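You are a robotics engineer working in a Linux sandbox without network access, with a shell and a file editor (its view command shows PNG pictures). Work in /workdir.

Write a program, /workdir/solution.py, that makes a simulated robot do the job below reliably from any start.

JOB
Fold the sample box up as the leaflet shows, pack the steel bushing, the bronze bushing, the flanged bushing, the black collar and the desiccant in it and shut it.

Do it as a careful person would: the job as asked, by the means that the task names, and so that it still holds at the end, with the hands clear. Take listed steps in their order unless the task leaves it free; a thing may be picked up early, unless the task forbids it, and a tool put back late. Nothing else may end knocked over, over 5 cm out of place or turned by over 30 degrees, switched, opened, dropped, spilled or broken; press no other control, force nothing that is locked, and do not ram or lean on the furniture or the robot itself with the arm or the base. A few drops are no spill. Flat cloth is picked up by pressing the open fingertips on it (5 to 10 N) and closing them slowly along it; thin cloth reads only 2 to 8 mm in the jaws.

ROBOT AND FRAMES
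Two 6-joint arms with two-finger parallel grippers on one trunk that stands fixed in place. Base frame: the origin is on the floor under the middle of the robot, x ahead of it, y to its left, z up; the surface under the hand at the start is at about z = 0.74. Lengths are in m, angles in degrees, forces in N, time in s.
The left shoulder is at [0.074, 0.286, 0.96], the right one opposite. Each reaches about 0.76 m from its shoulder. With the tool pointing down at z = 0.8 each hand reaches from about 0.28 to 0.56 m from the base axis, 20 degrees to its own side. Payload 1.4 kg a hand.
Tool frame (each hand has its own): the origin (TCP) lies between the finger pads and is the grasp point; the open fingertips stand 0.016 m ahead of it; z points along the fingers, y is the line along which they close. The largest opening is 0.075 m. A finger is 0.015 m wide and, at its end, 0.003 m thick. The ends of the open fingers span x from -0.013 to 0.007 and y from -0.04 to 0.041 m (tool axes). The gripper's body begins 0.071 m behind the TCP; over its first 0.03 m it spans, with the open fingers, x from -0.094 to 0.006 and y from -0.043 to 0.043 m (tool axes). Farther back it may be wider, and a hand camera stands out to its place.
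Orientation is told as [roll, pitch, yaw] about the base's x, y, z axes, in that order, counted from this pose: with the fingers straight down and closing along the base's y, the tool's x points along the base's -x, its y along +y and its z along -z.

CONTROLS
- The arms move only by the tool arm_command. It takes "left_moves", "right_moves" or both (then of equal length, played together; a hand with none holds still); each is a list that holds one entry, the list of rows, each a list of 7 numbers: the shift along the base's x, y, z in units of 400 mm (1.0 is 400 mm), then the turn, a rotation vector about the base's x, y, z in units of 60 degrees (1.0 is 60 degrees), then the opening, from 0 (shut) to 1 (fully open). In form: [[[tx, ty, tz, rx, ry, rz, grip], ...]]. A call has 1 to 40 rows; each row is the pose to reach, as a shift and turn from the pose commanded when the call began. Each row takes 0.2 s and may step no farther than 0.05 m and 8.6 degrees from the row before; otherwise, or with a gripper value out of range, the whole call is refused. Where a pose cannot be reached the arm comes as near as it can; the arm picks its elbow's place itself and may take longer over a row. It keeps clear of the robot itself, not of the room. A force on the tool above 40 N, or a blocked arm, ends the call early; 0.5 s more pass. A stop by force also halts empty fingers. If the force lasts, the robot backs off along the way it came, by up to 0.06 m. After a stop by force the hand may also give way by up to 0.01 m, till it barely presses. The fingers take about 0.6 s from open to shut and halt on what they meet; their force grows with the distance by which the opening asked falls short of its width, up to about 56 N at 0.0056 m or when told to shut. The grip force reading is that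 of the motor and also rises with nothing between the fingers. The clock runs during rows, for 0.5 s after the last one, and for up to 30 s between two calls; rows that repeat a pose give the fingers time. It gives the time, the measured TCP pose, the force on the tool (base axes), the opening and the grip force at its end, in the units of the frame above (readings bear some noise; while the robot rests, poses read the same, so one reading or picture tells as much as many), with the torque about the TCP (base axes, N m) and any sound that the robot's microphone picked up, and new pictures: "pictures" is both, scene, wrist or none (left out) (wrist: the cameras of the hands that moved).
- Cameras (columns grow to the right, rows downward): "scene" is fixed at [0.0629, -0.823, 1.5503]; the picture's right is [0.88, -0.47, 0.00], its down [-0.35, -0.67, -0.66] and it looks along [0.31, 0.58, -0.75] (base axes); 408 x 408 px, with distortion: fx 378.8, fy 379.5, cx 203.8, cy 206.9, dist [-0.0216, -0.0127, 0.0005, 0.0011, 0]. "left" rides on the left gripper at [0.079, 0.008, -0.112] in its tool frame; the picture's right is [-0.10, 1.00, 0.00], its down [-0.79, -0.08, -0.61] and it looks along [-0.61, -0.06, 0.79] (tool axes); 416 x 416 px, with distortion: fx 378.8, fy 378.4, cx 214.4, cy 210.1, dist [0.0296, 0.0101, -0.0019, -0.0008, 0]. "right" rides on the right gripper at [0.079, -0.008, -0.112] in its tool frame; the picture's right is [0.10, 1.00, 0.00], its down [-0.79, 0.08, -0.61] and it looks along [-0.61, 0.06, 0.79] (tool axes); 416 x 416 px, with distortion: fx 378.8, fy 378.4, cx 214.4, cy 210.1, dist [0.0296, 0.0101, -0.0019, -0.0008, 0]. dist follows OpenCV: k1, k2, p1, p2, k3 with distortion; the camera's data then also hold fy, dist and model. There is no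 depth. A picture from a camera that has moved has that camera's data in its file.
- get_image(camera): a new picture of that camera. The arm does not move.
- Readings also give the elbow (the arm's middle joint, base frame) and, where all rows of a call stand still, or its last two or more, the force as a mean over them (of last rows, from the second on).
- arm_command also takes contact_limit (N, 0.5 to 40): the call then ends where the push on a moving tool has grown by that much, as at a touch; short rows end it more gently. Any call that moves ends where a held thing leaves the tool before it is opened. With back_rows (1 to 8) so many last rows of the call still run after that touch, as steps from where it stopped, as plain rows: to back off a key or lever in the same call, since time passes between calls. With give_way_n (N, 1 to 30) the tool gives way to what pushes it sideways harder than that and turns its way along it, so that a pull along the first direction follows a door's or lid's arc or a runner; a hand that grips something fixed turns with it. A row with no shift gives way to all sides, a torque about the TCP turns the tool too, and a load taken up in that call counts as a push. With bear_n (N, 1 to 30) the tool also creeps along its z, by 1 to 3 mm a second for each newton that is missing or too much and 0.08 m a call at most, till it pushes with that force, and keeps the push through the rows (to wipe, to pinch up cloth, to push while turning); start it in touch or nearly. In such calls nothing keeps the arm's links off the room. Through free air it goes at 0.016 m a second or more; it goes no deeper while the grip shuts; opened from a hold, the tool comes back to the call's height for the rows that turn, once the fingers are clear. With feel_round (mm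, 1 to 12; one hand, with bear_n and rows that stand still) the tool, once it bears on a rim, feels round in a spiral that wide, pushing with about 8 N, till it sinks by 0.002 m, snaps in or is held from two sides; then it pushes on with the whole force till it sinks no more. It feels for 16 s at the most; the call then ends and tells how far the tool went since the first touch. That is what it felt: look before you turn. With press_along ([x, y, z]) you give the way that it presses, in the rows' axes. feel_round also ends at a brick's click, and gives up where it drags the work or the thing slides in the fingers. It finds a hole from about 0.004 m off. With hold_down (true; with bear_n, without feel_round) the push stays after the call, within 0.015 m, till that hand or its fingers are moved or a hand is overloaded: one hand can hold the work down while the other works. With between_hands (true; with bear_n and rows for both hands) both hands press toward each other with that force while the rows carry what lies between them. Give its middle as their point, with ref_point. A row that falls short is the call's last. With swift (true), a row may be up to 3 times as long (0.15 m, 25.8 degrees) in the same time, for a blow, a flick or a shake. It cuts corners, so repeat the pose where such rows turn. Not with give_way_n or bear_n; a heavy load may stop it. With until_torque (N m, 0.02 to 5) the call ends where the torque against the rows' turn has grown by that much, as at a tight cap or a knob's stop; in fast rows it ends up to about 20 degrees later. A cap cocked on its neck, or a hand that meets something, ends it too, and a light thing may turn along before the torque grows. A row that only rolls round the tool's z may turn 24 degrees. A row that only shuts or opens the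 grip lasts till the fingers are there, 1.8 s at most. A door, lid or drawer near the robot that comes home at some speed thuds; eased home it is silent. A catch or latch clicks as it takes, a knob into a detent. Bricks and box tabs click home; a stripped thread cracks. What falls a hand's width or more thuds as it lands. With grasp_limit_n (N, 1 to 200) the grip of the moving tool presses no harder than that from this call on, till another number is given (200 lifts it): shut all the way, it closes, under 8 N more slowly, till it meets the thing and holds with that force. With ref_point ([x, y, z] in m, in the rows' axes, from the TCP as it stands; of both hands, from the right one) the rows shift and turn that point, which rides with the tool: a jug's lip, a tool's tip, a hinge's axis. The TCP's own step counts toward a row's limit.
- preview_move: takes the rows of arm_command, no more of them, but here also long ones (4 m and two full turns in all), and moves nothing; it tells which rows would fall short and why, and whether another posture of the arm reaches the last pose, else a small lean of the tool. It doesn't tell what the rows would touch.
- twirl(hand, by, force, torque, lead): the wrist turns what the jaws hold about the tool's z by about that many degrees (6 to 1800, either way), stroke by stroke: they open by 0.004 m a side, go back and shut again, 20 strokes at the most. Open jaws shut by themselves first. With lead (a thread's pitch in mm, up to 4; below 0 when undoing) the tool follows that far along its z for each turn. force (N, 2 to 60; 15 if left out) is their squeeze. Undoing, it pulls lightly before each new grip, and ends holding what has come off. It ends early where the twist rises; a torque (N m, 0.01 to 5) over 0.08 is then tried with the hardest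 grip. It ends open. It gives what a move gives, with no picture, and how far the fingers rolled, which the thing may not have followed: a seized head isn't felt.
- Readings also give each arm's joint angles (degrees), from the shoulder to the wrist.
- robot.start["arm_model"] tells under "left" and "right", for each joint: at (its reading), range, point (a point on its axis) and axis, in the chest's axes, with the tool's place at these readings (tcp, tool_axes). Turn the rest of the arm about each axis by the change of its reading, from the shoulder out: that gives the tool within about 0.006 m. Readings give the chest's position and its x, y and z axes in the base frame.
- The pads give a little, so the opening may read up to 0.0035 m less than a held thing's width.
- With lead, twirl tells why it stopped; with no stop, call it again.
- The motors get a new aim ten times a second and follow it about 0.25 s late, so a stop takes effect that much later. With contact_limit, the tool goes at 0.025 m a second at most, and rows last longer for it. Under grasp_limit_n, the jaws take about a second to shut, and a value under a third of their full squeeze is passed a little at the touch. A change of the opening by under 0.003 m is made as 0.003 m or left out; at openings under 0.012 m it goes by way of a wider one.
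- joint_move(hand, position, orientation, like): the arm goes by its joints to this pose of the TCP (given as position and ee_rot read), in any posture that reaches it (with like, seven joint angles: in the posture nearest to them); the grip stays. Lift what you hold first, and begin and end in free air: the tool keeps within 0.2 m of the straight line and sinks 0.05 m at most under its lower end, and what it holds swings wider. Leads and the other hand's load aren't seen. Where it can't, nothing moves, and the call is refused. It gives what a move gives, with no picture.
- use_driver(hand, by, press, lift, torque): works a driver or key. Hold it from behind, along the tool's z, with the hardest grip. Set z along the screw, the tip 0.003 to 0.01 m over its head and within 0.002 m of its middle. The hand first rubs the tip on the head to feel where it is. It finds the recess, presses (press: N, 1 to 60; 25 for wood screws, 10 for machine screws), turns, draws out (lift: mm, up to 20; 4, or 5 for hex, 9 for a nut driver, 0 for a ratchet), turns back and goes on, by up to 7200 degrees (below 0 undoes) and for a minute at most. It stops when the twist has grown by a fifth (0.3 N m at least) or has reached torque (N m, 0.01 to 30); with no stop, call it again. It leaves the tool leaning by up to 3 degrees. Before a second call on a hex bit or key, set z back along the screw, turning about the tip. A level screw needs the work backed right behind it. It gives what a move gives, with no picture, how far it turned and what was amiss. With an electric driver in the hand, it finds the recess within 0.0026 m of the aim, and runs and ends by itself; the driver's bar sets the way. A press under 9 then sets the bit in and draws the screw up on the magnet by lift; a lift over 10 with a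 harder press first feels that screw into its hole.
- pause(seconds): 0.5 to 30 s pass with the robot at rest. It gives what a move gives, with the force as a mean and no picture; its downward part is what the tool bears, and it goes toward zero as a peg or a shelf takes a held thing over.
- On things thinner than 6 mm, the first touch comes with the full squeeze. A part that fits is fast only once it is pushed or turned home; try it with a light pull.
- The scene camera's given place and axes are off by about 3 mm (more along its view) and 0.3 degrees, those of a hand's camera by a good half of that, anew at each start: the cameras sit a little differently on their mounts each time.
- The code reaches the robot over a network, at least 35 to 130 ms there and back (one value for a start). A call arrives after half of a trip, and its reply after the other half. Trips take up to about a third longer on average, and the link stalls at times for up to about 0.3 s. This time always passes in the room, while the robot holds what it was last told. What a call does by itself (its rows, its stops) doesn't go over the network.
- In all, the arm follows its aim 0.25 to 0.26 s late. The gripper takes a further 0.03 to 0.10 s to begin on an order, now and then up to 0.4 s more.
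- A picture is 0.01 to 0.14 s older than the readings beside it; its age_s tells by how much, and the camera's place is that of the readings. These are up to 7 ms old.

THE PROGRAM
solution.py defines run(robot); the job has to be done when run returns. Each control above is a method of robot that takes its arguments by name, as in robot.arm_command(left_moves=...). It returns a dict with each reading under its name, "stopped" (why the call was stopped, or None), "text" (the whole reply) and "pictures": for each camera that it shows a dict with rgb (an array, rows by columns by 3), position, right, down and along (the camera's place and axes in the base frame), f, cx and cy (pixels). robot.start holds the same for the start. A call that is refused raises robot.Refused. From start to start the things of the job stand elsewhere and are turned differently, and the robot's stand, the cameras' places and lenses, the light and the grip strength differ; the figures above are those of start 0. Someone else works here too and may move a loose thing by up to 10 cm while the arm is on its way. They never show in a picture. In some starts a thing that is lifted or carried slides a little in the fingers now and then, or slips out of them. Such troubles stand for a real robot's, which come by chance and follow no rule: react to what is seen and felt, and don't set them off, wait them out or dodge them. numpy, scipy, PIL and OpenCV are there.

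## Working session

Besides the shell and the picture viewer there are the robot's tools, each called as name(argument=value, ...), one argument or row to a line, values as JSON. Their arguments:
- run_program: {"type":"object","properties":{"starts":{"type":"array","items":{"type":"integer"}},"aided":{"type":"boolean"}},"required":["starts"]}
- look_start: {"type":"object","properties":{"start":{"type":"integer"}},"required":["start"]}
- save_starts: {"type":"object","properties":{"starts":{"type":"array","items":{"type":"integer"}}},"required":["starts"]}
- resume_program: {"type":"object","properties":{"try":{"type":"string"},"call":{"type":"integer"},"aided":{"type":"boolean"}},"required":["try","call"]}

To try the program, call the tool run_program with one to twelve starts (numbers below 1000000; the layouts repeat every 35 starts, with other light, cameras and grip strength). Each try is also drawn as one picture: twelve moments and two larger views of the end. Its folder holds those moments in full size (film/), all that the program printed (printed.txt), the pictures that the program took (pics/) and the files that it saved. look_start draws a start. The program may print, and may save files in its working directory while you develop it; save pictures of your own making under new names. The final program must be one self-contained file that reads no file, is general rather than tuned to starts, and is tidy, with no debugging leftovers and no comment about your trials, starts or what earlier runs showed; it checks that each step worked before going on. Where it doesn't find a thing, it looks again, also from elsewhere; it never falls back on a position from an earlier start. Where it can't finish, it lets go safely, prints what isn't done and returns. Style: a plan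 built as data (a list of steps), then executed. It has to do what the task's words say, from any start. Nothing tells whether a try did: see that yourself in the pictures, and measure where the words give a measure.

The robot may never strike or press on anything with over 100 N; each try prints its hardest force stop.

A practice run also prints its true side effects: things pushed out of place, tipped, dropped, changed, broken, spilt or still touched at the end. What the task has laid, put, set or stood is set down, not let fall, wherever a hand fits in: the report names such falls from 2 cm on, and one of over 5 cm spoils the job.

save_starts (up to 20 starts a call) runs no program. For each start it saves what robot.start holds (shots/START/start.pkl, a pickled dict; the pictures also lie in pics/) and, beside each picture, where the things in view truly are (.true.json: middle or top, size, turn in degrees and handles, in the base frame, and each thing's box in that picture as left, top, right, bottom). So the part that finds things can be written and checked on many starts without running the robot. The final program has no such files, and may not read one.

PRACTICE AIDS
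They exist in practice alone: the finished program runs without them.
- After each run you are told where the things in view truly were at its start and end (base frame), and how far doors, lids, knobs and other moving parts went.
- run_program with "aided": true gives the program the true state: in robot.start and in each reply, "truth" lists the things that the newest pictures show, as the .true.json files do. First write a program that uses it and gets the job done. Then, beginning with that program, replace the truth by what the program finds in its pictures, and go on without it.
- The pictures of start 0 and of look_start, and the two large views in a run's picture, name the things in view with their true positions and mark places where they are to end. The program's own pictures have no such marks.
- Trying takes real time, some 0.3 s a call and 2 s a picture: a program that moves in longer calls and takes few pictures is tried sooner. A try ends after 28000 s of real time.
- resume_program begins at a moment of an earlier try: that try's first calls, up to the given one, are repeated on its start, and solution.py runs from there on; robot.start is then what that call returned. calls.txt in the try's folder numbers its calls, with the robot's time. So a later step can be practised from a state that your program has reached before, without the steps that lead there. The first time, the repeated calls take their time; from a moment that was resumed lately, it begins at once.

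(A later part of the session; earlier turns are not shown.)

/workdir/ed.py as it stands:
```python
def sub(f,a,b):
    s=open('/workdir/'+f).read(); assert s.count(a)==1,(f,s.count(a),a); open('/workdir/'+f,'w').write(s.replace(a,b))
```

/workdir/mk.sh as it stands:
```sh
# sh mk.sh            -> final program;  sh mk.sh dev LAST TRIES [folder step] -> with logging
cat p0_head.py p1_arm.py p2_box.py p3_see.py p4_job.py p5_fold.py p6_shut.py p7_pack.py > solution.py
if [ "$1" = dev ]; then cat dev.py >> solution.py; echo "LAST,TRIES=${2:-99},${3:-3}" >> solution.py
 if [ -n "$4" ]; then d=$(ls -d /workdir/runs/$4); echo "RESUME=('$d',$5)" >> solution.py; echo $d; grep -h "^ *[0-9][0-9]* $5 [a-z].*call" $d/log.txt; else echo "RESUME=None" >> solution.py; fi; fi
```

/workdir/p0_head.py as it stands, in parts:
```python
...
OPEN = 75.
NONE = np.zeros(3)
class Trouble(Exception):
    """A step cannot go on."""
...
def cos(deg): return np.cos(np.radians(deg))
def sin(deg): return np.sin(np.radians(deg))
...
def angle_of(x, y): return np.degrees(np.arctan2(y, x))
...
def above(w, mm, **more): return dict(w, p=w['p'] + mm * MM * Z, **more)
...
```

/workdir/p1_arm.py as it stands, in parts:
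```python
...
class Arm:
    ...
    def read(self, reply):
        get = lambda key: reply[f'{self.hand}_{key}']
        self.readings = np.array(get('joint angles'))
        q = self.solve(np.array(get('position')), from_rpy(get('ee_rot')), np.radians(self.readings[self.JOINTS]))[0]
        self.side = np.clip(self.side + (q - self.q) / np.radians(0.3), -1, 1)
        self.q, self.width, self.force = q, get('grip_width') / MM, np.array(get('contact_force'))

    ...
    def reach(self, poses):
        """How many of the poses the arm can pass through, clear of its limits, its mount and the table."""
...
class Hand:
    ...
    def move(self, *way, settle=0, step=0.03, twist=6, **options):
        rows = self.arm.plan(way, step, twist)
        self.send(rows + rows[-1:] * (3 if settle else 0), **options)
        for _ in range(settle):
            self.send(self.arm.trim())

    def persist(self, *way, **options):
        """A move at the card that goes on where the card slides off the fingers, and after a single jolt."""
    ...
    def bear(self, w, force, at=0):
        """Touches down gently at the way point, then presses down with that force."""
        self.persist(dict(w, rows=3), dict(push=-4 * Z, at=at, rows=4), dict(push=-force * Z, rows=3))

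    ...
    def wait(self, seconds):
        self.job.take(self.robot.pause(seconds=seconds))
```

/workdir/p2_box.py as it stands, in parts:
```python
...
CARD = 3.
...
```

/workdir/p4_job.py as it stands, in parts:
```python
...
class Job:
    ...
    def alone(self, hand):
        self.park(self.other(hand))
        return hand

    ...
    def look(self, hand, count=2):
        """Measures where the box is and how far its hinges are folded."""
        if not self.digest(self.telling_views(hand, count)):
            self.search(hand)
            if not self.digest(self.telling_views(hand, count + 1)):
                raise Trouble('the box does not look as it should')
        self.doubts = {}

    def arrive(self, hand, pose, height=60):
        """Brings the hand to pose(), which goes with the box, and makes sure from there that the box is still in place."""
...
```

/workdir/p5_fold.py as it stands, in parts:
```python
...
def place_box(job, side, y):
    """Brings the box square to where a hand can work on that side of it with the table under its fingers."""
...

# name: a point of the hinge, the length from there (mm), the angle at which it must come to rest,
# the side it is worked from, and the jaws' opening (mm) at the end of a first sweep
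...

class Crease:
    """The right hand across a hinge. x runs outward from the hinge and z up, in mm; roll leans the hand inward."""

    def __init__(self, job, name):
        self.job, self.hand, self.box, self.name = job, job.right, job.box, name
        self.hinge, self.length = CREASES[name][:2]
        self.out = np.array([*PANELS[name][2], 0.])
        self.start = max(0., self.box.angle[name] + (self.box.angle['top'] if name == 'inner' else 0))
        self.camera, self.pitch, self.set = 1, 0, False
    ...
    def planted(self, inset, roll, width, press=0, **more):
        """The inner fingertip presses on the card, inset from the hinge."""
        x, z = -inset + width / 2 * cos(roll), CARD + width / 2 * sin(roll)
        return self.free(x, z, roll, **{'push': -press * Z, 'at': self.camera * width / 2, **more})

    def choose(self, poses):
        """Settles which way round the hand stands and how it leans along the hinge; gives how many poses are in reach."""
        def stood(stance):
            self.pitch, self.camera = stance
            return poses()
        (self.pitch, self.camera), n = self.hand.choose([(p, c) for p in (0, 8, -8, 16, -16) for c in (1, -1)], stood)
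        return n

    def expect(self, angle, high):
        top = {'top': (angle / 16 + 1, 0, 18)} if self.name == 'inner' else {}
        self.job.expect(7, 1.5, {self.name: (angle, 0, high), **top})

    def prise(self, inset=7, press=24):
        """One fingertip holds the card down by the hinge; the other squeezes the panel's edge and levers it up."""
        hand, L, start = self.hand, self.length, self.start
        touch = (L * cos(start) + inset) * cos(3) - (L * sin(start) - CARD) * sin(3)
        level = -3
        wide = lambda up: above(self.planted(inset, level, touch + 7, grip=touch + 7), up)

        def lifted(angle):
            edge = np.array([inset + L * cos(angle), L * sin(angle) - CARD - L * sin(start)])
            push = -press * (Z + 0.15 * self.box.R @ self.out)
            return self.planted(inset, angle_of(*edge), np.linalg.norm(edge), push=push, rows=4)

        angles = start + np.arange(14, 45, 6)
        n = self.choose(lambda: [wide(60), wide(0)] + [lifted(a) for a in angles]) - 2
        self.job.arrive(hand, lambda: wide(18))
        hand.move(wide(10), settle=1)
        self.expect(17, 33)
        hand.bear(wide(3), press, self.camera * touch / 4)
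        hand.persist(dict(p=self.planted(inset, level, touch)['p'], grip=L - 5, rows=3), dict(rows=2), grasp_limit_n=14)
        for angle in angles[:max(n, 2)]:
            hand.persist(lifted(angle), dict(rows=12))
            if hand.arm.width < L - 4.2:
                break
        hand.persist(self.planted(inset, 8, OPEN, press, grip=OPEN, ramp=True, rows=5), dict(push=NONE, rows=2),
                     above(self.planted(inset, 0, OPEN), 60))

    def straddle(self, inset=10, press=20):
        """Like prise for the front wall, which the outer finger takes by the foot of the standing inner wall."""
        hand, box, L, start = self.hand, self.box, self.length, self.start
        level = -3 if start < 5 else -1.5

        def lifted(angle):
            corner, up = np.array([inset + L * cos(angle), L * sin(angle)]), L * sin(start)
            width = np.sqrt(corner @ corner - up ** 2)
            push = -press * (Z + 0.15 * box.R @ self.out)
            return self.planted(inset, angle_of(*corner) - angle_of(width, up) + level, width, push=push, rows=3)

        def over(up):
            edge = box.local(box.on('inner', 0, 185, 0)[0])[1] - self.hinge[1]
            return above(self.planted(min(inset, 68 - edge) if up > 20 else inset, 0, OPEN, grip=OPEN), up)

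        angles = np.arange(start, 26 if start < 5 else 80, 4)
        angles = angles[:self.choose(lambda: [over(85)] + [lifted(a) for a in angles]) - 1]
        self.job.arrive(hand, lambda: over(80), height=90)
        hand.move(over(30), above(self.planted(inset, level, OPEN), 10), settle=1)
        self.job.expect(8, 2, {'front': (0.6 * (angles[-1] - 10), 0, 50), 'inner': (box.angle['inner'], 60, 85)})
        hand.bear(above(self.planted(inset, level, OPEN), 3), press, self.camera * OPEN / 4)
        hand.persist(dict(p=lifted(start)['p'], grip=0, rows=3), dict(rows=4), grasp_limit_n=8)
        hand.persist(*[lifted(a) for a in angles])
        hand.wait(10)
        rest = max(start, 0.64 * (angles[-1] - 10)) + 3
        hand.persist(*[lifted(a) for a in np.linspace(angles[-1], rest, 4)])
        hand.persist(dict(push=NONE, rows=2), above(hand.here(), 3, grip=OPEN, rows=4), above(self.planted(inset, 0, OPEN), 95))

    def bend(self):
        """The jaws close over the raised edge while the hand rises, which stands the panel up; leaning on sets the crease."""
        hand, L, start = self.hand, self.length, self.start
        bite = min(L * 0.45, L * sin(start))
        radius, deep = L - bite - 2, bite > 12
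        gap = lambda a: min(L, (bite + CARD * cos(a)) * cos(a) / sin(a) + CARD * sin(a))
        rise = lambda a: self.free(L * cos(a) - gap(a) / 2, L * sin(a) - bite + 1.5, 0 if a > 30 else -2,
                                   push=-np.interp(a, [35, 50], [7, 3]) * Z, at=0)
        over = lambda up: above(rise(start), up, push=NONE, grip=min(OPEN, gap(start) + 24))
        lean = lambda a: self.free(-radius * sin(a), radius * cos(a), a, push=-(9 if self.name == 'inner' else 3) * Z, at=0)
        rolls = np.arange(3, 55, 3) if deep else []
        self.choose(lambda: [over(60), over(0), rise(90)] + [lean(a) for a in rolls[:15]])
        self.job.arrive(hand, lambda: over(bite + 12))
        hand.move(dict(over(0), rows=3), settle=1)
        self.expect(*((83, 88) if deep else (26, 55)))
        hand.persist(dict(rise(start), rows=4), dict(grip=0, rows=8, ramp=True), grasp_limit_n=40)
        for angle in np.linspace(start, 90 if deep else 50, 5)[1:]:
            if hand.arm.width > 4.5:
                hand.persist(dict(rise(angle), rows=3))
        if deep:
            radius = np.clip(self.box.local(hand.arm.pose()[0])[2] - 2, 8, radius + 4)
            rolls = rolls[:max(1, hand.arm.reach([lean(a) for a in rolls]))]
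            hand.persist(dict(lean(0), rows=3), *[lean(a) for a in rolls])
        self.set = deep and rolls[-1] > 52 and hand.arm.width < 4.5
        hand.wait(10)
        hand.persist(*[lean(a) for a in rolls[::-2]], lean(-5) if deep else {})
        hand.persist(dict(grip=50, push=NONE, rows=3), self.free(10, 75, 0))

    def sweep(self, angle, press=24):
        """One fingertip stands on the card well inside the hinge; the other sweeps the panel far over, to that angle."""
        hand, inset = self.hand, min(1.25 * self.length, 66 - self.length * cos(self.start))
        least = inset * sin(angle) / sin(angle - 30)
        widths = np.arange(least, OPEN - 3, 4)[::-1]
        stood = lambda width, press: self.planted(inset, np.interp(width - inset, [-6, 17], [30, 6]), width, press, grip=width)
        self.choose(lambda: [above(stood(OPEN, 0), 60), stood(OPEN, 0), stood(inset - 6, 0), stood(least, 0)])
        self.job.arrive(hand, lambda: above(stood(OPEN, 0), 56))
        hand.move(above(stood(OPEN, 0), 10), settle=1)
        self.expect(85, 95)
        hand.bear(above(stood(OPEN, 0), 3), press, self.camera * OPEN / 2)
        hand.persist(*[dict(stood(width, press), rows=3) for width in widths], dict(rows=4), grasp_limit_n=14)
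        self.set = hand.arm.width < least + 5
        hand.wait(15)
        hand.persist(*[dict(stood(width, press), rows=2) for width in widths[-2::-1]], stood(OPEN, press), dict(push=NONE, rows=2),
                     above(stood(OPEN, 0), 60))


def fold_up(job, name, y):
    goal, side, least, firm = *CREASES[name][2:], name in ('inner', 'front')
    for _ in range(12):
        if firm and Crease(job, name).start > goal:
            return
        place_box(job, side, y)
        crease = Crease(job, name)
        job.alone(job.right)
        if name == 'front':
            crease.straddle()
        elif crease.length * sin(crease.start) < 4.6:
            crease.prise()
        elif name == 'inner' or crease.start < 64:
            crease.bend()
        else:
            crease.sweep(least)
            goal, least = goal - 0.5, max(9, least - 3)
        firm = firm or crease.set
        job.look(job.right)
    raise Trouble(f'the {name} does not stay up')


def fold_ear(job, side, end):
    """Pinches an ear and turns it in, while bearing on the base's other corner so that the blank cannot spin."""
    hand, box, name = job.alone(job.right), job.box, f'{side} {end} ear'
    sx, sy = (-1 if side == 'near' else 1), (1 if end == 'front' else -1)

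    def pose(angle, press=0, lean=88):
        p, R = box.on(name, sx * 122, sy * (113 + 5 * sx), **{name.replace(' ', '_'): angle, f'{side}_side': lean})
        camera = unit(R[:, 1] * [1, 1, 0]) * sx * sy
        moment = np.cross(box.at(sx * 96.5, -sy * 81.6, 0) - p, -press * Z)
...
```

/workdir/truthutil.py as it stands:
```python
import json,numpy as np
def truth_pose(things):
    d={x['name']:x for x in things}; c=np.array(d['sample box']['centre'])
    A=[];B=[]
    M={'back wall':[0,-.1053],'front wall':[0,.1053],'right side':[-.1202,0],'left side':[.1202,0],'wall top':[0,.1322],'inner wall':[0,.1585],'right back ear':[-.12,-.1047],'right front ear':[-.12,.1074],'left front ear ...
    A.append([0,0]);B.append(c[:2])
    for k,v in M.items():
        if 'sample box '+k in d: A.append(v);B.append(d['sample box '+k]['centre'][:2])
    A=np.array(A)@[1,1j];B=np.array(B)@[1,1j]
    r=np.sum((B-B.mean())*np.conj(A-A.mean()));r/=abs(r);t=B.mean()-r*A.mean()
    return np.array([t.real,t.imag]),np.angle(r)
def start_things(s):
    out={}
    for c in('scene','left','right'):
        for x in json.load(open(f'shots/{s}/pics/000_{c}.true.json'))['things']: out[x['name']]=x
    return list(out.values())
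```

```bash
cd /workdir && python3 - <<'EOF'
from ed import sub
f='p5_fold.py'
s=open(f).read()
a=s.index('# name: a point of the hinge, the length from there'); b=s.index('class Crease:')
s=s[:a]+'''# name: a point of the hinge, the length from there (mm), the side it is worked from,
# the angle at which it must come to rest, and how far it is first bent over for that
CREASES = {
    'far side': ((96.5, 0), 47.3, 'far', 82, 147),
    'near side': ((-96.5, 0), 47.3, 'near', 82, 158),
    'inner': ((-22, 132), 49.5, 'far', 70, 132),
    'front': ((-12, 81.6), 55.3, 'far', 28, 80),
    'far wing': ((91.9, -219), 38.1, 'far', 84, 150),
    'near wing': ((-91.9, -219), 38.1, 'near', 84, 154),
    'flap': ((-20, -281.5), 38.5, 'near', 80, 144),
}


'''+s[b:]
a=s.index('    def expect(self, angle, high):'); b=s.index('    def straddle(')
s=s[:a]+'''    def expect(self, angle, high):
        """The inner wall shares its angle with the wall's top, which takes the first part of it."""
        top = min(0.8 * angle, 24) if self.name == 'inner' else 0
        self.job.expect(7, 1.5, {self.name: (angle - top, 0, high), **({'top': (top, 0, 36)} if top else {})})

    def prise(self, inset=7, squeeze=14, span=44, press=24):
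        """One fingertip holds the card down by the hinge; the other squeezes the panel's edge and levers it up."""
        hand, L, start, level = self.hand, self.length, self.start, -3
        touch = (L * cos(start) + inset) * cos(level) + (L * sin(start) - CARD) * sin(level)
        wide = lambda up: above(self.planted(inset, level, touch + 7, grip=touch + 7), up)

        def lifted(angle):
            edge, up = np.array([inset + L * cos(angle), L * sin(angle) - CARD]), L * sin(start)
            width, push = np.sqrt(edge @ edge - up ** 2), -press * (Z + 0.15 * self.box.R @ self.out)
            return self.planted(inset, angle_of(*edge) - angle_of(width, up), width, push=push, rows=4)

        angles, slipped = start + np.arange(14, span + 1, 6), L - (4.2 if squeeze > 10 else 10)
        n = self.choose(lambda: [wide(60), wide(0)] + [lifted(a) for a in angles]) - 2
        self.job.arrive(hand, lambda: wide(18))
        hand.move(wide(10), settle=1)
        self.expect(0.4 * span, 36)
        hand.bear(wide(3), press, self.camera * touch / 4)
        hand.persist(dict(p=self.planted(inset, level, touch)['p'], grip=slipped - 0.8, rows=3), dict(rows=2), grasp_limit_n=squeeze)
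        for angle in angles[:max(n, 2)]:
            hand.persist(lifted(angle), dict(rows=12))
            if hand.arm.width < slipped:
                break
        else:
            hand.wait(10)
        hand.persist(self.planted(inset, 8, OPEN, press, grip=OPEN, ramp=True, rows=6), dict(push=NONE, rows=2),
                     above(self.planted(inset, 0, OPEN), 60))

'''+s[b:]
a=s.index('    def sweep(self'); b=s.index('def fold_ear(')
s=s[:a]+'''    def sweep(self, over, press=24):
        """One fingertip stands on the card well inside the hinge; the other sweeps the panel far over."""
        hand, inset = self.hand, min(1.25 * self.length, 66 - self.length * cos(self.start))
        stood = lambda width, press: self.planted(inset, np.interp(width - inset, [-6, 17], [roll, 6]), width, press, grip=width)
        for roll in (30, 26, 22, 18):
            widths = np.arange(inset * sin(over) / sin(over - roll), OPEN - 3, 4)[::-1]
            if self.choose(lambda: [above(stood(OPEN, 0), 60), stood(OPEN, 0), stood(inset - 6, 0), stood(widths[-1], 0)]) == 4:
                break
        self.job.arrive(hand, lambda: above(stood(OPEN, 0), 56))
        hand.move(above(stood(OPEN, 0), 10), settle=1)
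        self.expect(85, 95)
        hand.bear(above(stood(OPEN, 0), 3), press, self.camera * OPEN / 2)
        hand.persist(*[dict(stood(width, press), rows=3) for width in widths], dict(rows=4), grasp_limit_n=14)
        self.set = hand.arm.width < widths[-1] + 5
        hand.wait(15)
        hand.persist(*[dict(stood(width, press), rows=2) for width in widths[-2::-1]], stood(OPEN, press), dict(push=NONE, rows=2),
                     above(stood(OPEN, 0), 60))


def fold_up(job, name, y):
    """Raises a panel stage by stage, and bends it over farther and farther till it stays up."""
    side, goal, over, firm = *CREASES[name][2:], name in ('inner', 'front')
    for _ in range(12):
        place_box(job, side, y)
        crease = Crease(job, name)
        job.alone(job.right)
        if name == 'front':
            crease.straddle()
        elif name == 'inner' and crease.start < 20:
            crease.prise(15, *((11, 32) if crease.start < 3 else (8, 70)))
        elif crease.length * sin(crease.start) < 4.6:
            crease.prise()
        elif side == 'near' and name != 'flap' and crease.start > 64:
            crease.sweep(over)
        else:
            crease.bend(over)
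        job.look(job.right)
        firm, missing = firm or crease.set, goal - Crease(job, name).start
        if firm and missing < 0:
            return
        if crease.start > 64 or crease.set:
            goal, over = goal - 0.5, min(over + np.clip(3 + missing / 0.64, 0, 8), 165)
    raise Trouble(f'the {name} does not stay up')


'''+s[b:]
open(f,'w').write(s)
sub(f,'def bend(self):','def bend(self, over):')
sub(f,'''        over = lambda up: above(rise(start), up, push=NONE, grip=min(OPEN, gap(start) + 24))
''','''        astride = lambda up: above(rise(start), up, push=NONE, grip=min(OPEN, gap(start) + 24))
''')
sub(f,'''        rolls = np.arange(3, 55, 3) if deep else []
        self.choose(lambda: [over(60), over(0), rise(90)] + [lean(a) for a in rolls[:15]])
        self.job.arrive(hand, lambda: over(bite + 12))
        hand.move(dict(over(0), rows=3), settle=1)
        self.expect(*((83, 88) if deep else (26, 55)))
''','''        rolls = np.arange(over - 90, 0, -3)[::-1] if deep else []
        self.choose(lambda: [astride(60), astride(0), rise(90)] + [lean(a) for a in rolls if a < 46 or start > 40])
        self.job.arrive(hand, lambda: astride(bite + 12))
        hand.move(dict(astride(0), rows=3), settle=1)
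        self.expect(*((78, 92) if deep else (26, 55)))
''')
sub(f,'''            rolls = rolls[:max(1, hand.arm.reach([lean(a) for a in rolls]))]
''','''            rolls = rolls[:max(1, hand.arm.reach([lean(a) for a in rolls if a < 28 or radius > 15]))]
''')
sub(f,'''        self.set = deep and rolls[-1] > 52 and hand.arm.width < 4.5
        hand.wait(10)
''','''        self.set = deep and rolls[-1] > 50 and hand.arm.width < 4.5
        hand.wait(15)
''')
EOF
grep -n "def fold_up" -A26 p5_fold.py | head -5; cat dry.py | head -50
```

```text
246:def fold_up(job, name, y):
247-    """Raises a panel stage by stage, and bends it over farther and farther till it stays up."""
248-    side, goal, over, firm = *CREASES[name][2:], name in ('inner', 'front')
249-    for _ in range(12):
250-        place_box(job, side, y)
import sys,pickle,time
for f in 'p0_head p1_arm p2_box p3_see p4_job p5_fold p6_shut p7_pack'.split(): exec(compile(open(f+'.py').read(),f,'exec'))
from truthutil import *
class Fake:
    class Refused(Exception): pass
    def __init__(s,n):
        s.start=pickle.load(open(f'shots/{n}/start.pkl','rb')); s.a={h:Arm(s.start,h) for h in PARK}; s.cmd={h:a.chain(a.q)[:2] for h,a in s.a.items()}; s.w={h:75 for h in PARK}; s.t=0; s.n=0; s.pics=0
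    def reply(s):
        r=dict(stopped=None,heard='click'); s.n+=1
        for h,a in s.a.items():
            p,R=a.chain(a.q)[:2]; q=np.zeros(7); q[Arm.JOINTS]=np.degrees(a.q)
            r.update({h+'_position':p,h+'_ee_rot':to_rpy(R),h+'_joint angles':q,h+'_grip_width':max(9,s.w[h])*MM,h+'_contact_force':[0,0,0]})
        return r
    def go(s,h,p,R):
        a=s.a[h]; q=a.solve(p,R,a.q)[0]; a.q=q
    def arm_command(s,**k):
        h='left' if 'left_moves' in k else 'right'; p0,R0=s.cmd[h]
        for row in k[h+'_moves'][0]:
            s.cmd[h]=p0+np.array(row[:3])*0.4,Rot.from_rotvec(np.radians(np.array(row[3:6])*60)).as_matrix()@R0; s.go(h,*s.cmd[h]); s.w[h]=row[6]*75; s.t+=0.2
        s.t+=0.7; return s.reply()
    def joint_move(s,hand,position,orientation,like): s.cmd[hand]=np.array(position),from_rpy(orientation); s.go(hand,*s.cmd[hand]); return s.reply()
    def pause(s,seconds): s.t+=seconds; return s.reply()
_choose=Hand.choose
def ch(hand,options,poses):
    o,n=_choose(hand,options,poses); m=len(poses(o))
    if n<m or V: print('   reach',o,n,m)
    return o,n
Hand.choose=ch
_init=Trouble.__init__
def ini(s,*a):
    import traceback
    _init(s,*a[:1]); print('   !!',a[0],'/'.join('%s:%d'%(x.name,x.lineno) for x in traceback.extract_stack()[-7:-1]), np.degrees(job.right.arm.q).round())
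Trouble.__init__=ini
V=len(sys.argv)==2
for n in map(int,sys.argv[1:]):
    T=start_things(n); P={x['name']:np.array(x['centre'][:2]) for x in T if x['name'] in PARTS}
    for k in PARTS: P.setdefault(k,np.array([0.3,0.4]))
    def search(job,hand,swing=0):
        p,y=truth_pose(T); job.box.origin=np.array([*p,TABLE]); job.box.yaw=np.degrees(y); job.sight.loosen(5,1)
    def view(job,name): job.robot.pics+=1; return job.first_views[name]
    Job.search=search; Job.view=view; Job.digest=lambda j,v:True; Sight.find_fingertips=lambda s,v:0
    if not V: Job.look=lambda j,h,c=2:0
    def pinch(h,f,lo,hi,what): h.jaws((lo+hi)/2,f)
    Hand.pinch=pinch
    Job.sight_part=lambda j,h,name,xy,floor=0:P[name]
    Job.spot_parts=lambda j,v,names,floor=TABLE:{k:P[k] for k in names if (np.abs(j.box.local([*P[k],TABLE])[:2])<(95,80)).all()==(floor>TABLE)}
    if '_carry' not in globals(): _carry=carry
    def carry(job,name,hand,pick,place,goal,floor=0):
        j=Hand.jaws
        def jaws(h,w,f=None):
```

```bash
cd /workdir && python3 - <<'EOF'
from ed import sub
f='p5_fold.py'
sub(f,'''    for _ in range(12):
        place_box(job, side, y)
        crease = Crease(job, name)
''','''    for _ in range(12):
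        if firm and Crease(job, name).start > goal:
            return
        place_box(job, side, y)
        crease = Crease(job, name)
''')
sub(f,'''        firm, missing = firm or crease.set, goal - Crease(job, name).start
        if firm and missing < 0:
            return
        if crease.start > 64 or crease.set:
            goal, over = goal - 0.5, min(over + np.clip(3 + missing / 0.64, 0, 8), 165)
''','''        firm = firm or crease.set
        if crease.start > 64 or crease.set:
            goal, over = goal - 0.5, min(over + np.clip(3 + (goal - Crease(job, name).start) / 0.64, 0, 8), 165)
''')
EOF
python3 dry.py 0 4 8 7 2>&1 | tail -30 | cut -c1-160; sh mk.sh dev 99 2
```

```text
   reach (16, 1) 22 28
   reach (16, 1) 22 28
   !! the far side does not stay up <module>:59/fold_up:269 [ 14.  47.  76.  62. 106. -75.]
4 fold up the far side TROUBLE the far side does not stay up
4 done t627 n214 p39 cpu5
   carry black collar left 0 [0.52 0.12] True
   reach (8, 1) 22 25
   reach (8, 1) 23 28
   reach (8, 1) 22 28
   reach (8, 1) 22 28
   reach (8, 1) 22 28
   reach (8, 1) 22 28
   reach (8, 1) 22 28
   reach (8, 1) 22 28
   reach (8, 1) 22 28
   !! the far side does not stay up <module>:59/fold_up:269 [  9.  45.  77.  61.  99. -76.]
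8 fold up the far side TROUBLE the far side does not stay up
8 done t630 n215 p38 cpu5
   reach (16, 1) 22 25
   reach (16, 1) 23 28
   reach (16, 1) 22 28
   reach (16, 1) 22 28
   reach (16, 1) 22 28
   reach (16, 1) 22 28
   reach (16, 1) 22 28
   reach (16, 1) 22 28
   reach (16, 1) 22 28
   !! the far side does not stay up <module>:59/fold_up:269 [ 14.  45.  78.  60. 107. -78.]
7 fold up the far side TROUBLE the far side does not stay up
7 done t621 n210 p40 cpu5
```

```bash
cd /workdir && python3 - <<'EOF'
from ed import sub
f='p5_fold.py'
sub(f,'''        self.expect(*((78, 92) if deep else (26, 55)))
''','''        self.expect(*((max(start, 0.64 * (over - 14)), 92) if deep else (26, 55)))
''')
EOF
python3 dry.py 0 4 8 7 2>&1 | tail -30 | cut -c1-160; sh mk.sh dev 99 2
```

```text
   carry bronze bushing left 20 [0.32 0.16] True
   !! the far side does not stay up <module>:59/fold_up:269 [ 14.  46.  76.  61. 106. -75.]
0 fold up the far side TROUBLE the far side does not stay up
0 done t638 n219 p37 cpu6
   !! the far side does not stay up <module>:59/fold_up:269 [ 14.  47.  76.  62. 106. -75.]
4 fold up the far side TROUBLE the far side does not stay up
4 done t628 n214 p39 cpu5
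   carry black collar left 0 [0.52 0.12] True
   !! the far side does not stay up <module>:59/fold_up:269 [  9.  45.  77.  61.  99. -76.]
8 fold up the far side TROUBLE the far side does not stay up
8 done t632 n215 p38 cpu5
   !! the far side does not stay up <module>:59/fold_up:269 [ 14.  45.  78.  60. 107. -78.]
7 fold up the far side TROUBLE the far side does not stay up
7 done t623 n210 p40 cpu5
```

```bash
cd /workdir && sed -i "s/max(9,s.w\[h\])/max(9 if h=='left' else 3,s.w[h])/" dry.py && python3 dry.py 0 4 8 7 2>&1 | grep -v carry | tail -20 | cut -c1-160; sh mk.sh dev 99 2
```

```text
0 done t1407 n511 p62 cpu12
4 done t1483 n548 p64 cpu12
   reach (0, 1) 16 18
8 done t1519 n567 p66 cpu13
   reach (16, 1) 17 18
7 done t1563 n591 p68 cpu13
```

run_program(
  starts=[4,43,19,0],
  aided=true,
)

```text
start 4: the program ran to its end; ended at 3434 s after 1179 calls; force stops 1, the hardest at 40 N; side effects: none; picture: runs/094_start4/film.png
truly, at the start (base frame, m): sample box middle [0.405, -0.231, 0.741], turned -151.0 degrees; steel bushing middle [0.456, 0.292, 0.75], turned 147.0 degrees; sample box inside top [0.406, -0.232, 0.743], turned -151.0 degrees; bronze bushing middle [0.408, 0.17, 0.75], turned 95.0 degrees; flanged bushing middle [0.617, -0.09, 0.75], turned -158.0 degrees; black collar middle [0.461, 0.009, 0.748], turned -116.0 degrees; sample box front wall middle [0.354, -0.138, 0.741], turned to -0.0 degrees (shut 90.0, open 0.0); sample box wall top middle [0.341, -0.115, 0.741], turned to -0.0 degrees (shut 90.0, open 0.0); sample box right front ear middle [0.248, -0.194, 0.741], turned to -0.0 degrees (shut 90.0, open 0.0); sample box inner wall middle [0.329, -0.092, 0.741], turned to 0.0 degrees (shut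 90.0, open 0.0); sample box right side middle [0.3, -0.288, 0.741], turned to 0.0 degrees (shut 90.0, open 0.0); sample box left front ear middle [0.458, -0.079, 0.741], turned to -0.0 degrees (shut 90.0, open 0.0); sample box left side middle [0.51, -0.173, 0.741], turned to 0.0 degrees (shut 90.0, open 0.0); sample box back wall middle [0.456, -0.323, 0.741], turned to -0.0 degrees (shut 90.0, open 0.0); sample box right back ear middle [0.35, -0.38, 0.741], turned to 0.0 degrees (shut 90.0, open 0.0); sample box left back ear middle [0.56, -0.265, 0.741], turned to 0.0 degrees (shut 90.0, open 0.0)
truly, at the end (base frame, m): sample box middle [0.381, -0.229, 0.742], turned -178.0 degrees; sample box inside top [0.381, -0.231, 0.743], turned -178.0 degrees; bronze bushing middle [0.408, 0.17, 0.75], turned 95.0 degrees; flanged bushing middle [0.617, -0.09, 0.75], turned -158.0 degrees; black collar middle [0.461, 0.009, 0.748], turned -116.0 degrees; desiccant middle [0.686, 0.061, 0.75], turned 168.0 degrees; sample box right lid wing middle [0.296, -0.441, 0.76], turned to 89.7 degrees (shut 90.0, open 0.0); sample box right back ear middle [0.313, -0.314, 0.765], turned to 80.1 degrees (shut 90.0, open 0.0); sample box lid middle [0.388, -0.434, 0.741], turned to 0.0 degrees (shut 90.0, open 0.0); sample box lid flap middle [0.391, -0.518, 0.759], turned to 69.3 degrees (shut 90.0, open 0.0); sample box back wall middle [0.385, -0.335, 0.741], turned to -0.0 degrees (shut 90.0, open 0.0); sample box right side middle [0.285, -0.233, 0.765], turned to 89.1 degrees (shut 90.0, open 0.0); sample box left back ear middle [0.455, -0.31, 0.765], turned to 80.1 degrees (shut 90.0, open 0.0); sample box left lid wing middle [0.498, -0.434, 0.742], turned to 0.4 degrees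 (shut 90.0, open 0.0); sample box left side middle [0.478, -0.226, 0.765], turned to 89.2 degrees (shut 90.0, open 0.0); sample box wall top middle [0.379, -0.151, 0.789], turned to 87.5 degrees (shut 90.0, open 0.0)
truly, parts that move: sample box front wall turns from 90 (shut) to 0 (open) degrees: -0 at the start, -1.7 to 90.6 on the way, 89.4 at the end; sample box wall top turns from 90 (shut) to 0 (open) degrees: -0 at the start, -0.1 to 90.7 on the way, 87.5 at the end; sample box right front ear turns from 90 (shut) to 0 (open) degrees: -0 at the start, -17 to 139.7 on the way, 89.6 at the end; sample box inner wall turns from 90 (shut) to 0 (open) degrees: 0 at the start, -1 to 122.8 on the way, 91.6 at the end; sample box right side turns from 90 (shut) to 0 (open) degrees: 0 at the start, 0 to 142.1 on the way, 89.1 at the end; sample box left front ear turns from 90 (shut) to 0 (open) degrees: -0 at the start, -27.8 to 138.8 on the way, 89.6 at the end; sample box left side turns from 90 (shut) to 0 (open) degrees: 0 at the start, 0 to 147.9 on the way, 89.2 at the end; sample box back wall turns from 90 (shut) to 0 (open) degrees: -0 at the start, -0.8 to 0.4 on the way, -0 at the end
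16: the flap does not stay up
16: the flap does not stay up
FAILED 16 fold up the flap
t3434 cpu74 |381 -229 1.8 0| fr=89 top=88 in=92 fl=69 ns=89 nfe=90 nbe=80 nw=90 fs=89 ffe=90 fbe=80

start 43: the program ran to its end; ended at 3060 s after 1027 calls; force stops 0; side effects: none; picture: runs/094_start43/film.png
truly, at the start (base frame, m): sample box middle [0.463, -0.286, 0.741], turned 158.0 degrees; steel bushing middle [0.562, -0.028, 0.75], turned -143.0 degrees; sample box inside top [0.463, -0.288, 0.743], turned 158.0 degrees; bronze bushing middle [0.392, 0.102, 0.75], turned -161.0 degrees; flanged bushing middle [0.7, 0.034, 0.75], turned -60.0 degrees; black collar middle [0.444, -0.042, 0.748], turned -108.0 degrees; desiccant middle [0.401, 0.033, 0.75], turned 35.0 degrees; sample box right side middle [0.352, -0.241, 0.741], turned to 0.0 degrees (shut 90.0, open 0.0); sample box right back ear middle [0.313, -0.338, 0.741], turned to 0.0 degrees (shut 90.0, open 0.0); sample box right front ear middle [0.393, -0.142, 0.741], turned to -0.0 degrees (shut 90.0, open 0.0); sample box back wall middle [0.423, -0.384, 0.741], turned to -0.0 degrees (shut 90.0, open 0.0); sample box right lid wing middle [0.282, -0.438, 0.741], turned to 0.0 degrees (shut 90.0, open 0.0); sample box front wall middle [0.503, -0.189, 0.741], turned to -0.0 degrees (shut 90.0, open 0.0); sample box wall top middle [0.513, -0.164, 0.741], turned to -0.0 degrees (shut 90.0, open 0.0); sample box inner wall middle [0.523, -0.14, 0.741], turned to -0.0 degrees (shut 90.0, open 0.0); sample box lid middle [0.386, -0.476, 0.741], turned to -0.0 degrees (shut 90.0, open 0.0)
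truly, at the end (base frame, m): sample box middle [0.432, -0.233, 0.742], turned -179.0 degrees; steel bushing middle [0.562, -0.028, 0.75], turned -143.0 degrees; sample box inside top [0.432, -0.234, 0.743], turned -179.0 degrees; bronze bushing middle [0.392, 0.102, 0.75], turned -161.0 degrees; flanged bushing middle [0.7, 0.034, 0.75], turned -60.0 degrees; black collar middle [0.444, -0.042, 0.748], turned -108.0 degrees; desiccant middle [0.401, 0.033, 0.75], turned 35.0 degrees; sample box right lid wing middle [0.343, -0.442, 0.76], turned to 89.8 degrees (shut 90.0, open 0.0); sample box right back ear middle [0.362, -0.316, 0.765], turned to 80.1 degrees (shut 90.0, open 0.0); sample box lid middle [0.435, -0.438, 0.741], turned to 0.0 degrees (shut 90.0, open 0.0); sample box lid flap middle [0.436, -0.521, 0.759], turned to 69.3 degrees (shut 90.0, open 0.0); sample box back wall middle [0.433, -0.338, 0.742], turned to -0.0 degrees (shut 90.0, open 0.0); sample box right side middle [0.335, -0.234, 0.765], turned to 89.5 degrees (shut 90.0, open 0.0); sample box left back ear middle [0.504, -0.315, 0.765], turned to 79.1 degrees (shut 90.0, open 0.0); sample box left lid wing middle [0.545, -0.439, 0.742], turned to 0.2 degrees (shut 90.0, open 0.0); sample box wall top middle [0.431, -0.154, 0.788], turned to 92.9 degrees (shut 90.0, open 0.0)
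truly, parts that move: sample box right side turns from 90 (shut) to 0 (open) degrees: 0 at the start, 0 to 142.2 on the way, 89.5 at the end; sample box right back ear turns from 90 (shut) to 0 (open) degrees: 0 at the start, -17.5 to 138.8 on the way, 80.1 at the end; sample box right front ear turns from 90 (shut) to 0 (open) degrees: -0 at the start, -17.5 to 139.3 on the way, 89.6 at the end; sample box back wall turns from 90 (shut) to 0 (open) degrees: -0 at the start, -0.8 to 0.5 on the way, -0 at the end; sample box right lid wing turns from 90 (shut) to 0 (open) degrees: 0 at the start, 0 to 150.9 on the way, 89.8 at the end; sample box front wall turns from 90 (shut) to 0 (open) degrees: -0 at the start, -0.4 to 90 on the way, 89.4 at the end; sample box wall top turns from 90 (shut) to 0 (open) degrees: -0 at the start, -0.1 to 94.5 on the way, 92.9 at the end; sample box inner wall turns from 90 (shut) to 0 (open) degrees: -0 at the start, -1.2 to 109.2 on the way, 86.2 at the end
16: the flap does not stay up
16: the flap does not stay up
FAILED 16 fold up the flap
t3060 cpu65 |432 -233 0.8 0| fr=89 top=93 in=86 fl=69 ns=90 nfe=90 nbe=80 nw=90 fs=90 ffe=90 fbe=79

start 19: the program ran to its end; ended at 4541 s after 1641 calls; force stops 2, the hardest at 40 N; side effects: none; picture: runs/094_start19/film.png
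truly, at the start (base frame, m): sample box middle [0.468, -0.227, 0.741], turned 177.0 degrees; steel bushing middle [0.631, -0.086, 0.75], turned -84.0 degrees; sample box inside top [0.468, -0.229, 0.743], turned 177.0 degrees; bronze bushing middle [0.466, 0.159, 0.75], turned 41.0 degrees; flanged bushing middle [0.53, -0.014, 0.75], turned -91.0 degrees; black collar middle [0.419, 0.027, 0.748], turned -126.0 degrees; desiccant middle [0.701, 0.061, 0.75], turned -10.0 degrees; sample box right side middle [0.348, -0.221, 0.741], turned to 0.0 degrees (shut 90.0, open 0.0); sample box right back ear middle [0.343, -0.326, 0.741], turned to 0.0 degrees (shut 90.0, open 0.0); sample box right front ear middle [0.354, -0.114, 0.741], turned to -0.0 degrees (shut 90.0, open 0.0); sample box back wall middle [0.463, -0.332, 0.741], turned to -0.0 degrees (shut 90.0, open 0.0); sample box front wall middle [0.473, -0.122, 0.741], turned to -0.0 degrees (shut 90.0, open 0.0); sample box right lid wing middle [0.347, -0.43, 0.741], turned to 0.0 degrees (shut 90.0, open 0.0); sample box wall top middle [0.475, -0.095, 0.741], turned to -0.0 degrees (shut 90.0, open 0.0); sample box inner wall middle [0.476, -0.069, 0.741], turned to 0.0 degrees (shut 90.0, open 0.0); sample box lid middle [0.457, -0.432, 0.741], turned to 0.0 degrees (shut 90.0, open 0.0)
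truly, at the end (base frame, m): sample box middle [0.397, -0.227, 0.741], turned 179.0 degrees; steel bushing middle [0.395, -0.204, 0.753], turned -91.0 degrees; sample box inside top [0.397, -0.229, 0.743], turned 179.0 degrees; bronze bushing middle [0.452, -0.205, 0.753], turned -29.0 degrees; flanged bushing middle [0.415, -0.259, 0.753], turned -139.0 degrees; black collar middle [0.366, -0.26, 0.751], turned 126.0 degrees; sample box right lid wing middle [0.303, -0.401, 0.823], turned to 90.3 degrees (shut 90.0, open 0.0); sample box lid flap middle [0.394, -0.471, 0.875], turned to 45.7 degrees (shut 90.0, open 0.0); sample box lid middle [0.395, -0.411, 0.807], turned to 18.8 degrees (shut 90.0, open 0.0); sample box right back ear middle [0.326, -0.308, 0.765], turned to 81.8 degrees (shut 90.0, open 0.0); sample box left lid wing middle [0.487, -0.403, 0.823], turned to 91.8 degrees (shut 90.0, open 0.0); sample box back wall middle [0.396, -0.331, 0.75], turned to 21.1 degrees (shut 90.0, open 0.0); sample box right side middle [0.3, -0.226, 0.765], turned to 89.3 degrees (shut 90.0, open 0.0); sample box left back ear middle [0.467, -0.31, 0.765], turned to 80.8 degrees (shut 90.0, open 0.0); sample box left side middle [0.494, -0.228, 0.765], turned to 89.3 degrees (shut 90.0, open 0.0); sample box wall top middle [0.398, -0.148, 0.788], turned to 90.9 degrees (shut 90.0, open 0.0)
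truly, parts that move: sample box right side turns from 90 (shut) to 0 (open) degrees: 0 at the start, 0 to 143.5 on the way, 89.3 at the end; sample box right back ear turns from 90 (shut) to 0 (open) degrees: 0 at the start, -20.9 to 137.9 on the way, 81.8 at the end; sample box right front ear turns from 90 (shut) to 0 (open) degrees: -0 at the start, -21 to 139.6 on the way, 89.6 at the end; sample box back wall turns from 90 (shut) to 0 (open) degrees: -0 at the start, -1.9 to 23.9 on the way, 21.1 at the end; sample box front wall turns from 90 (shut) to 0 (open) degrees: -0 at the start, -0.8 to 90.7 on the way, 89.4 at the end; sample box right lid wing turns from 90 (shut) to 0 (open) degrees: 0 at the start, 0 to 152.7 on the way, 90.3 at the end; sample box wall top turns from 90 (shut) to 0 (open) degrees: -0 at the start, -0.1 to 96 on the way, 90.9 at the end; sample box inner wall turns from 90 (shut) to 0 (open) degrees: 0 at the start, -1.1 to 109.8 on the way, 88.2 at the end
16: the flap does not stay up
17: the far wing does not stay up
24: the desiccant is not to be seen
24: the desiccant is not to be seen
FAILED 24 pack the desiccant
t4541 cpu126 |397 -227 -0.8 0| fr=89 top=91 in=88 bk=21 lid=19 fl=46 ns=89 nfe=90 nbe=82 nw=90 fs=89 ffe=90 fbe=81 fw=92

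start 0: the program ran to its end; ended at 3412 s after 1240 calls; force stops 0; side effects: none; picture: runs/094_start0/film.png
truly, at the start (base frame, m): sample box middle [0.381, -0.292, 0.741], turned 169.0 degrees; steel bushing middle [0.461, 0.037, 0.75], turned -98.0 degrees; sample box inside top [0.381, -0.293, 0.743], turned 169.0 degrees; bronze bushing middle [0.49, -0.059, 0.75], turned 61.0 degrees; flanged bushing middle [0.338, 0.009, 0.75], turned -151.0 degrees; black collar middle [0.26, 0.018, 0.748], turned 171.0 degrees; desiccant middle [0.666, -0.082, 0.75], turned -46.0 degrees; sample box back wall middle [0.361, -0.395, 0.741], turned to -0.0 degrees (shut 90.0, open 0.0); sample box front wall middle [0.402, -0.189, 0.741], turned to -0.0 degrees (shut 90.0, open 0.0); sample box right side middle [0.264, -0.268, 0.741], turned to 0.0 degrees (shut 90.0, open 0.0); sample box left side middle [0.499, -0.315, 0.741], turned to 0.0 degrees (shut 90.0, open 0.0); sample box wall top middle [0.407, -0.162, 0.741], turned to -0.0 degrees (shut 90.0, open 0.0); sample box right back ear middle [0.243, -0.371, 0.741], turned to 0.0 degrees (shut 90.0, open 0.0); sample box left back ear middle [0.478, -0.418, 0.741], turned to 0.0 degrees (shut 90.0, open 0.0); sample box right front ear middle [0.285, -0.163, 0.741], turned to -0.0 degrees (shut 90.0, open 0.0); sample box inner wall middle [0.412, -0.136, 0.741], turned to 0.0 degrees (shut 90.0, open 0.0)
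truly, at the end (base frame, m): steel bushing middle [0.404, -0.204, 0.753], turned -126.0 degrees; bronze bushing middle [0.454, -0.204, 0.753], turned 25.0 degrees; flanged bushing middle [0.429, -0.262, 0.753], turned 143.0 degrees; desiccant middle [0.356, -0.201, 0.753], turned -67.0 degrees; sample box right back ear middle [0.334, -0.303, 0.765], turned to 90.0 degrees (shut 90.0, open 0.0); sample box back wall middle [0.404, -0.309, 0.765], turned to 90.5 degrees (shut 90.0, open 0.0); sample box right lid wing middle [0.314, -0.227, 0.767], turned to 87.7 degrees (shut 90.0, open 0.0); sample box right side middle [0.31, -0.224, 0.765], turned to 89.4 degrees (shut 90.0, open 0.0); sample box lid middle [0.407, -0.232, 0.785], turned to 92.0 degrees (shut 90.0, open 0.0); sample box wall top middle [0.409, -0.149, 0.789], turned to 86.7 degrees (shut 90.0, open 0.0); sample box left side middle [0.503, -0.231, 0.765], turned to 89.4 degrees (shut 90.0, open 0.0); sample box inner wall middle [0.409, -0.153, 0.766], turned to 92.4 degrees (shut 90.0, open 0.0); sample box front wall middle [0.409, -0.146, 0.765], turned to 89.4 degrees (shut 90.0, open 0.0); leaflet middle [0.698, -0.393, 0.873], turned -96.0 degrees
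truly, parts that move: sample box back wall turns from 90 (shut) to 0 (open) degrees: -0 at the start, -0.8 to 90.5 on the way, 90.5 at the end; sample box front wall turns from 90 (shut) to 0 (open) degrees: -0 at the start, -1 to 90.7 on the way, 89.4 at the end; sample box right side turns from 90 (shut) to 0 (open) degrees: 0 at the start, 0 to 139.6 on the way, 89.4 at the end; sample box left side turns from 90 (shut) to 0 (open) degrees: 0 at the start, 0 to 143.4 on the way, 89.4 at the end; sample box wall top turns from 90 (shut) to 0 (open) degrees: -0 at the start, -0.1 to 91 on the way, 86.7 at the end; sample box right back ear turns from 90 (shut) to 0 (open) degrees: 0 at the start, -10.6 to 139.3 on the way, 90 at the end; sample box left back ear turns from 90 (shut) to 0 (open) degrees: 0 at the start, -16.7 to 138.6 on the way, 90 at the end; sample box right front ear turns from 90 (shut) to 0 (open) degrees: -0 at the start, -10.6 to 139.4 on the way, 89.6 at the end
16: the flap does not stay up
t3411 cpu77 |407 -228 -2.1 0| fr=89 top=87 in=92 bk=90 lid=92 fl=92 ns=89 nfe=90 nbe=90 nw=88 fs=89 ffe=90 fbe=90 fw=88
```

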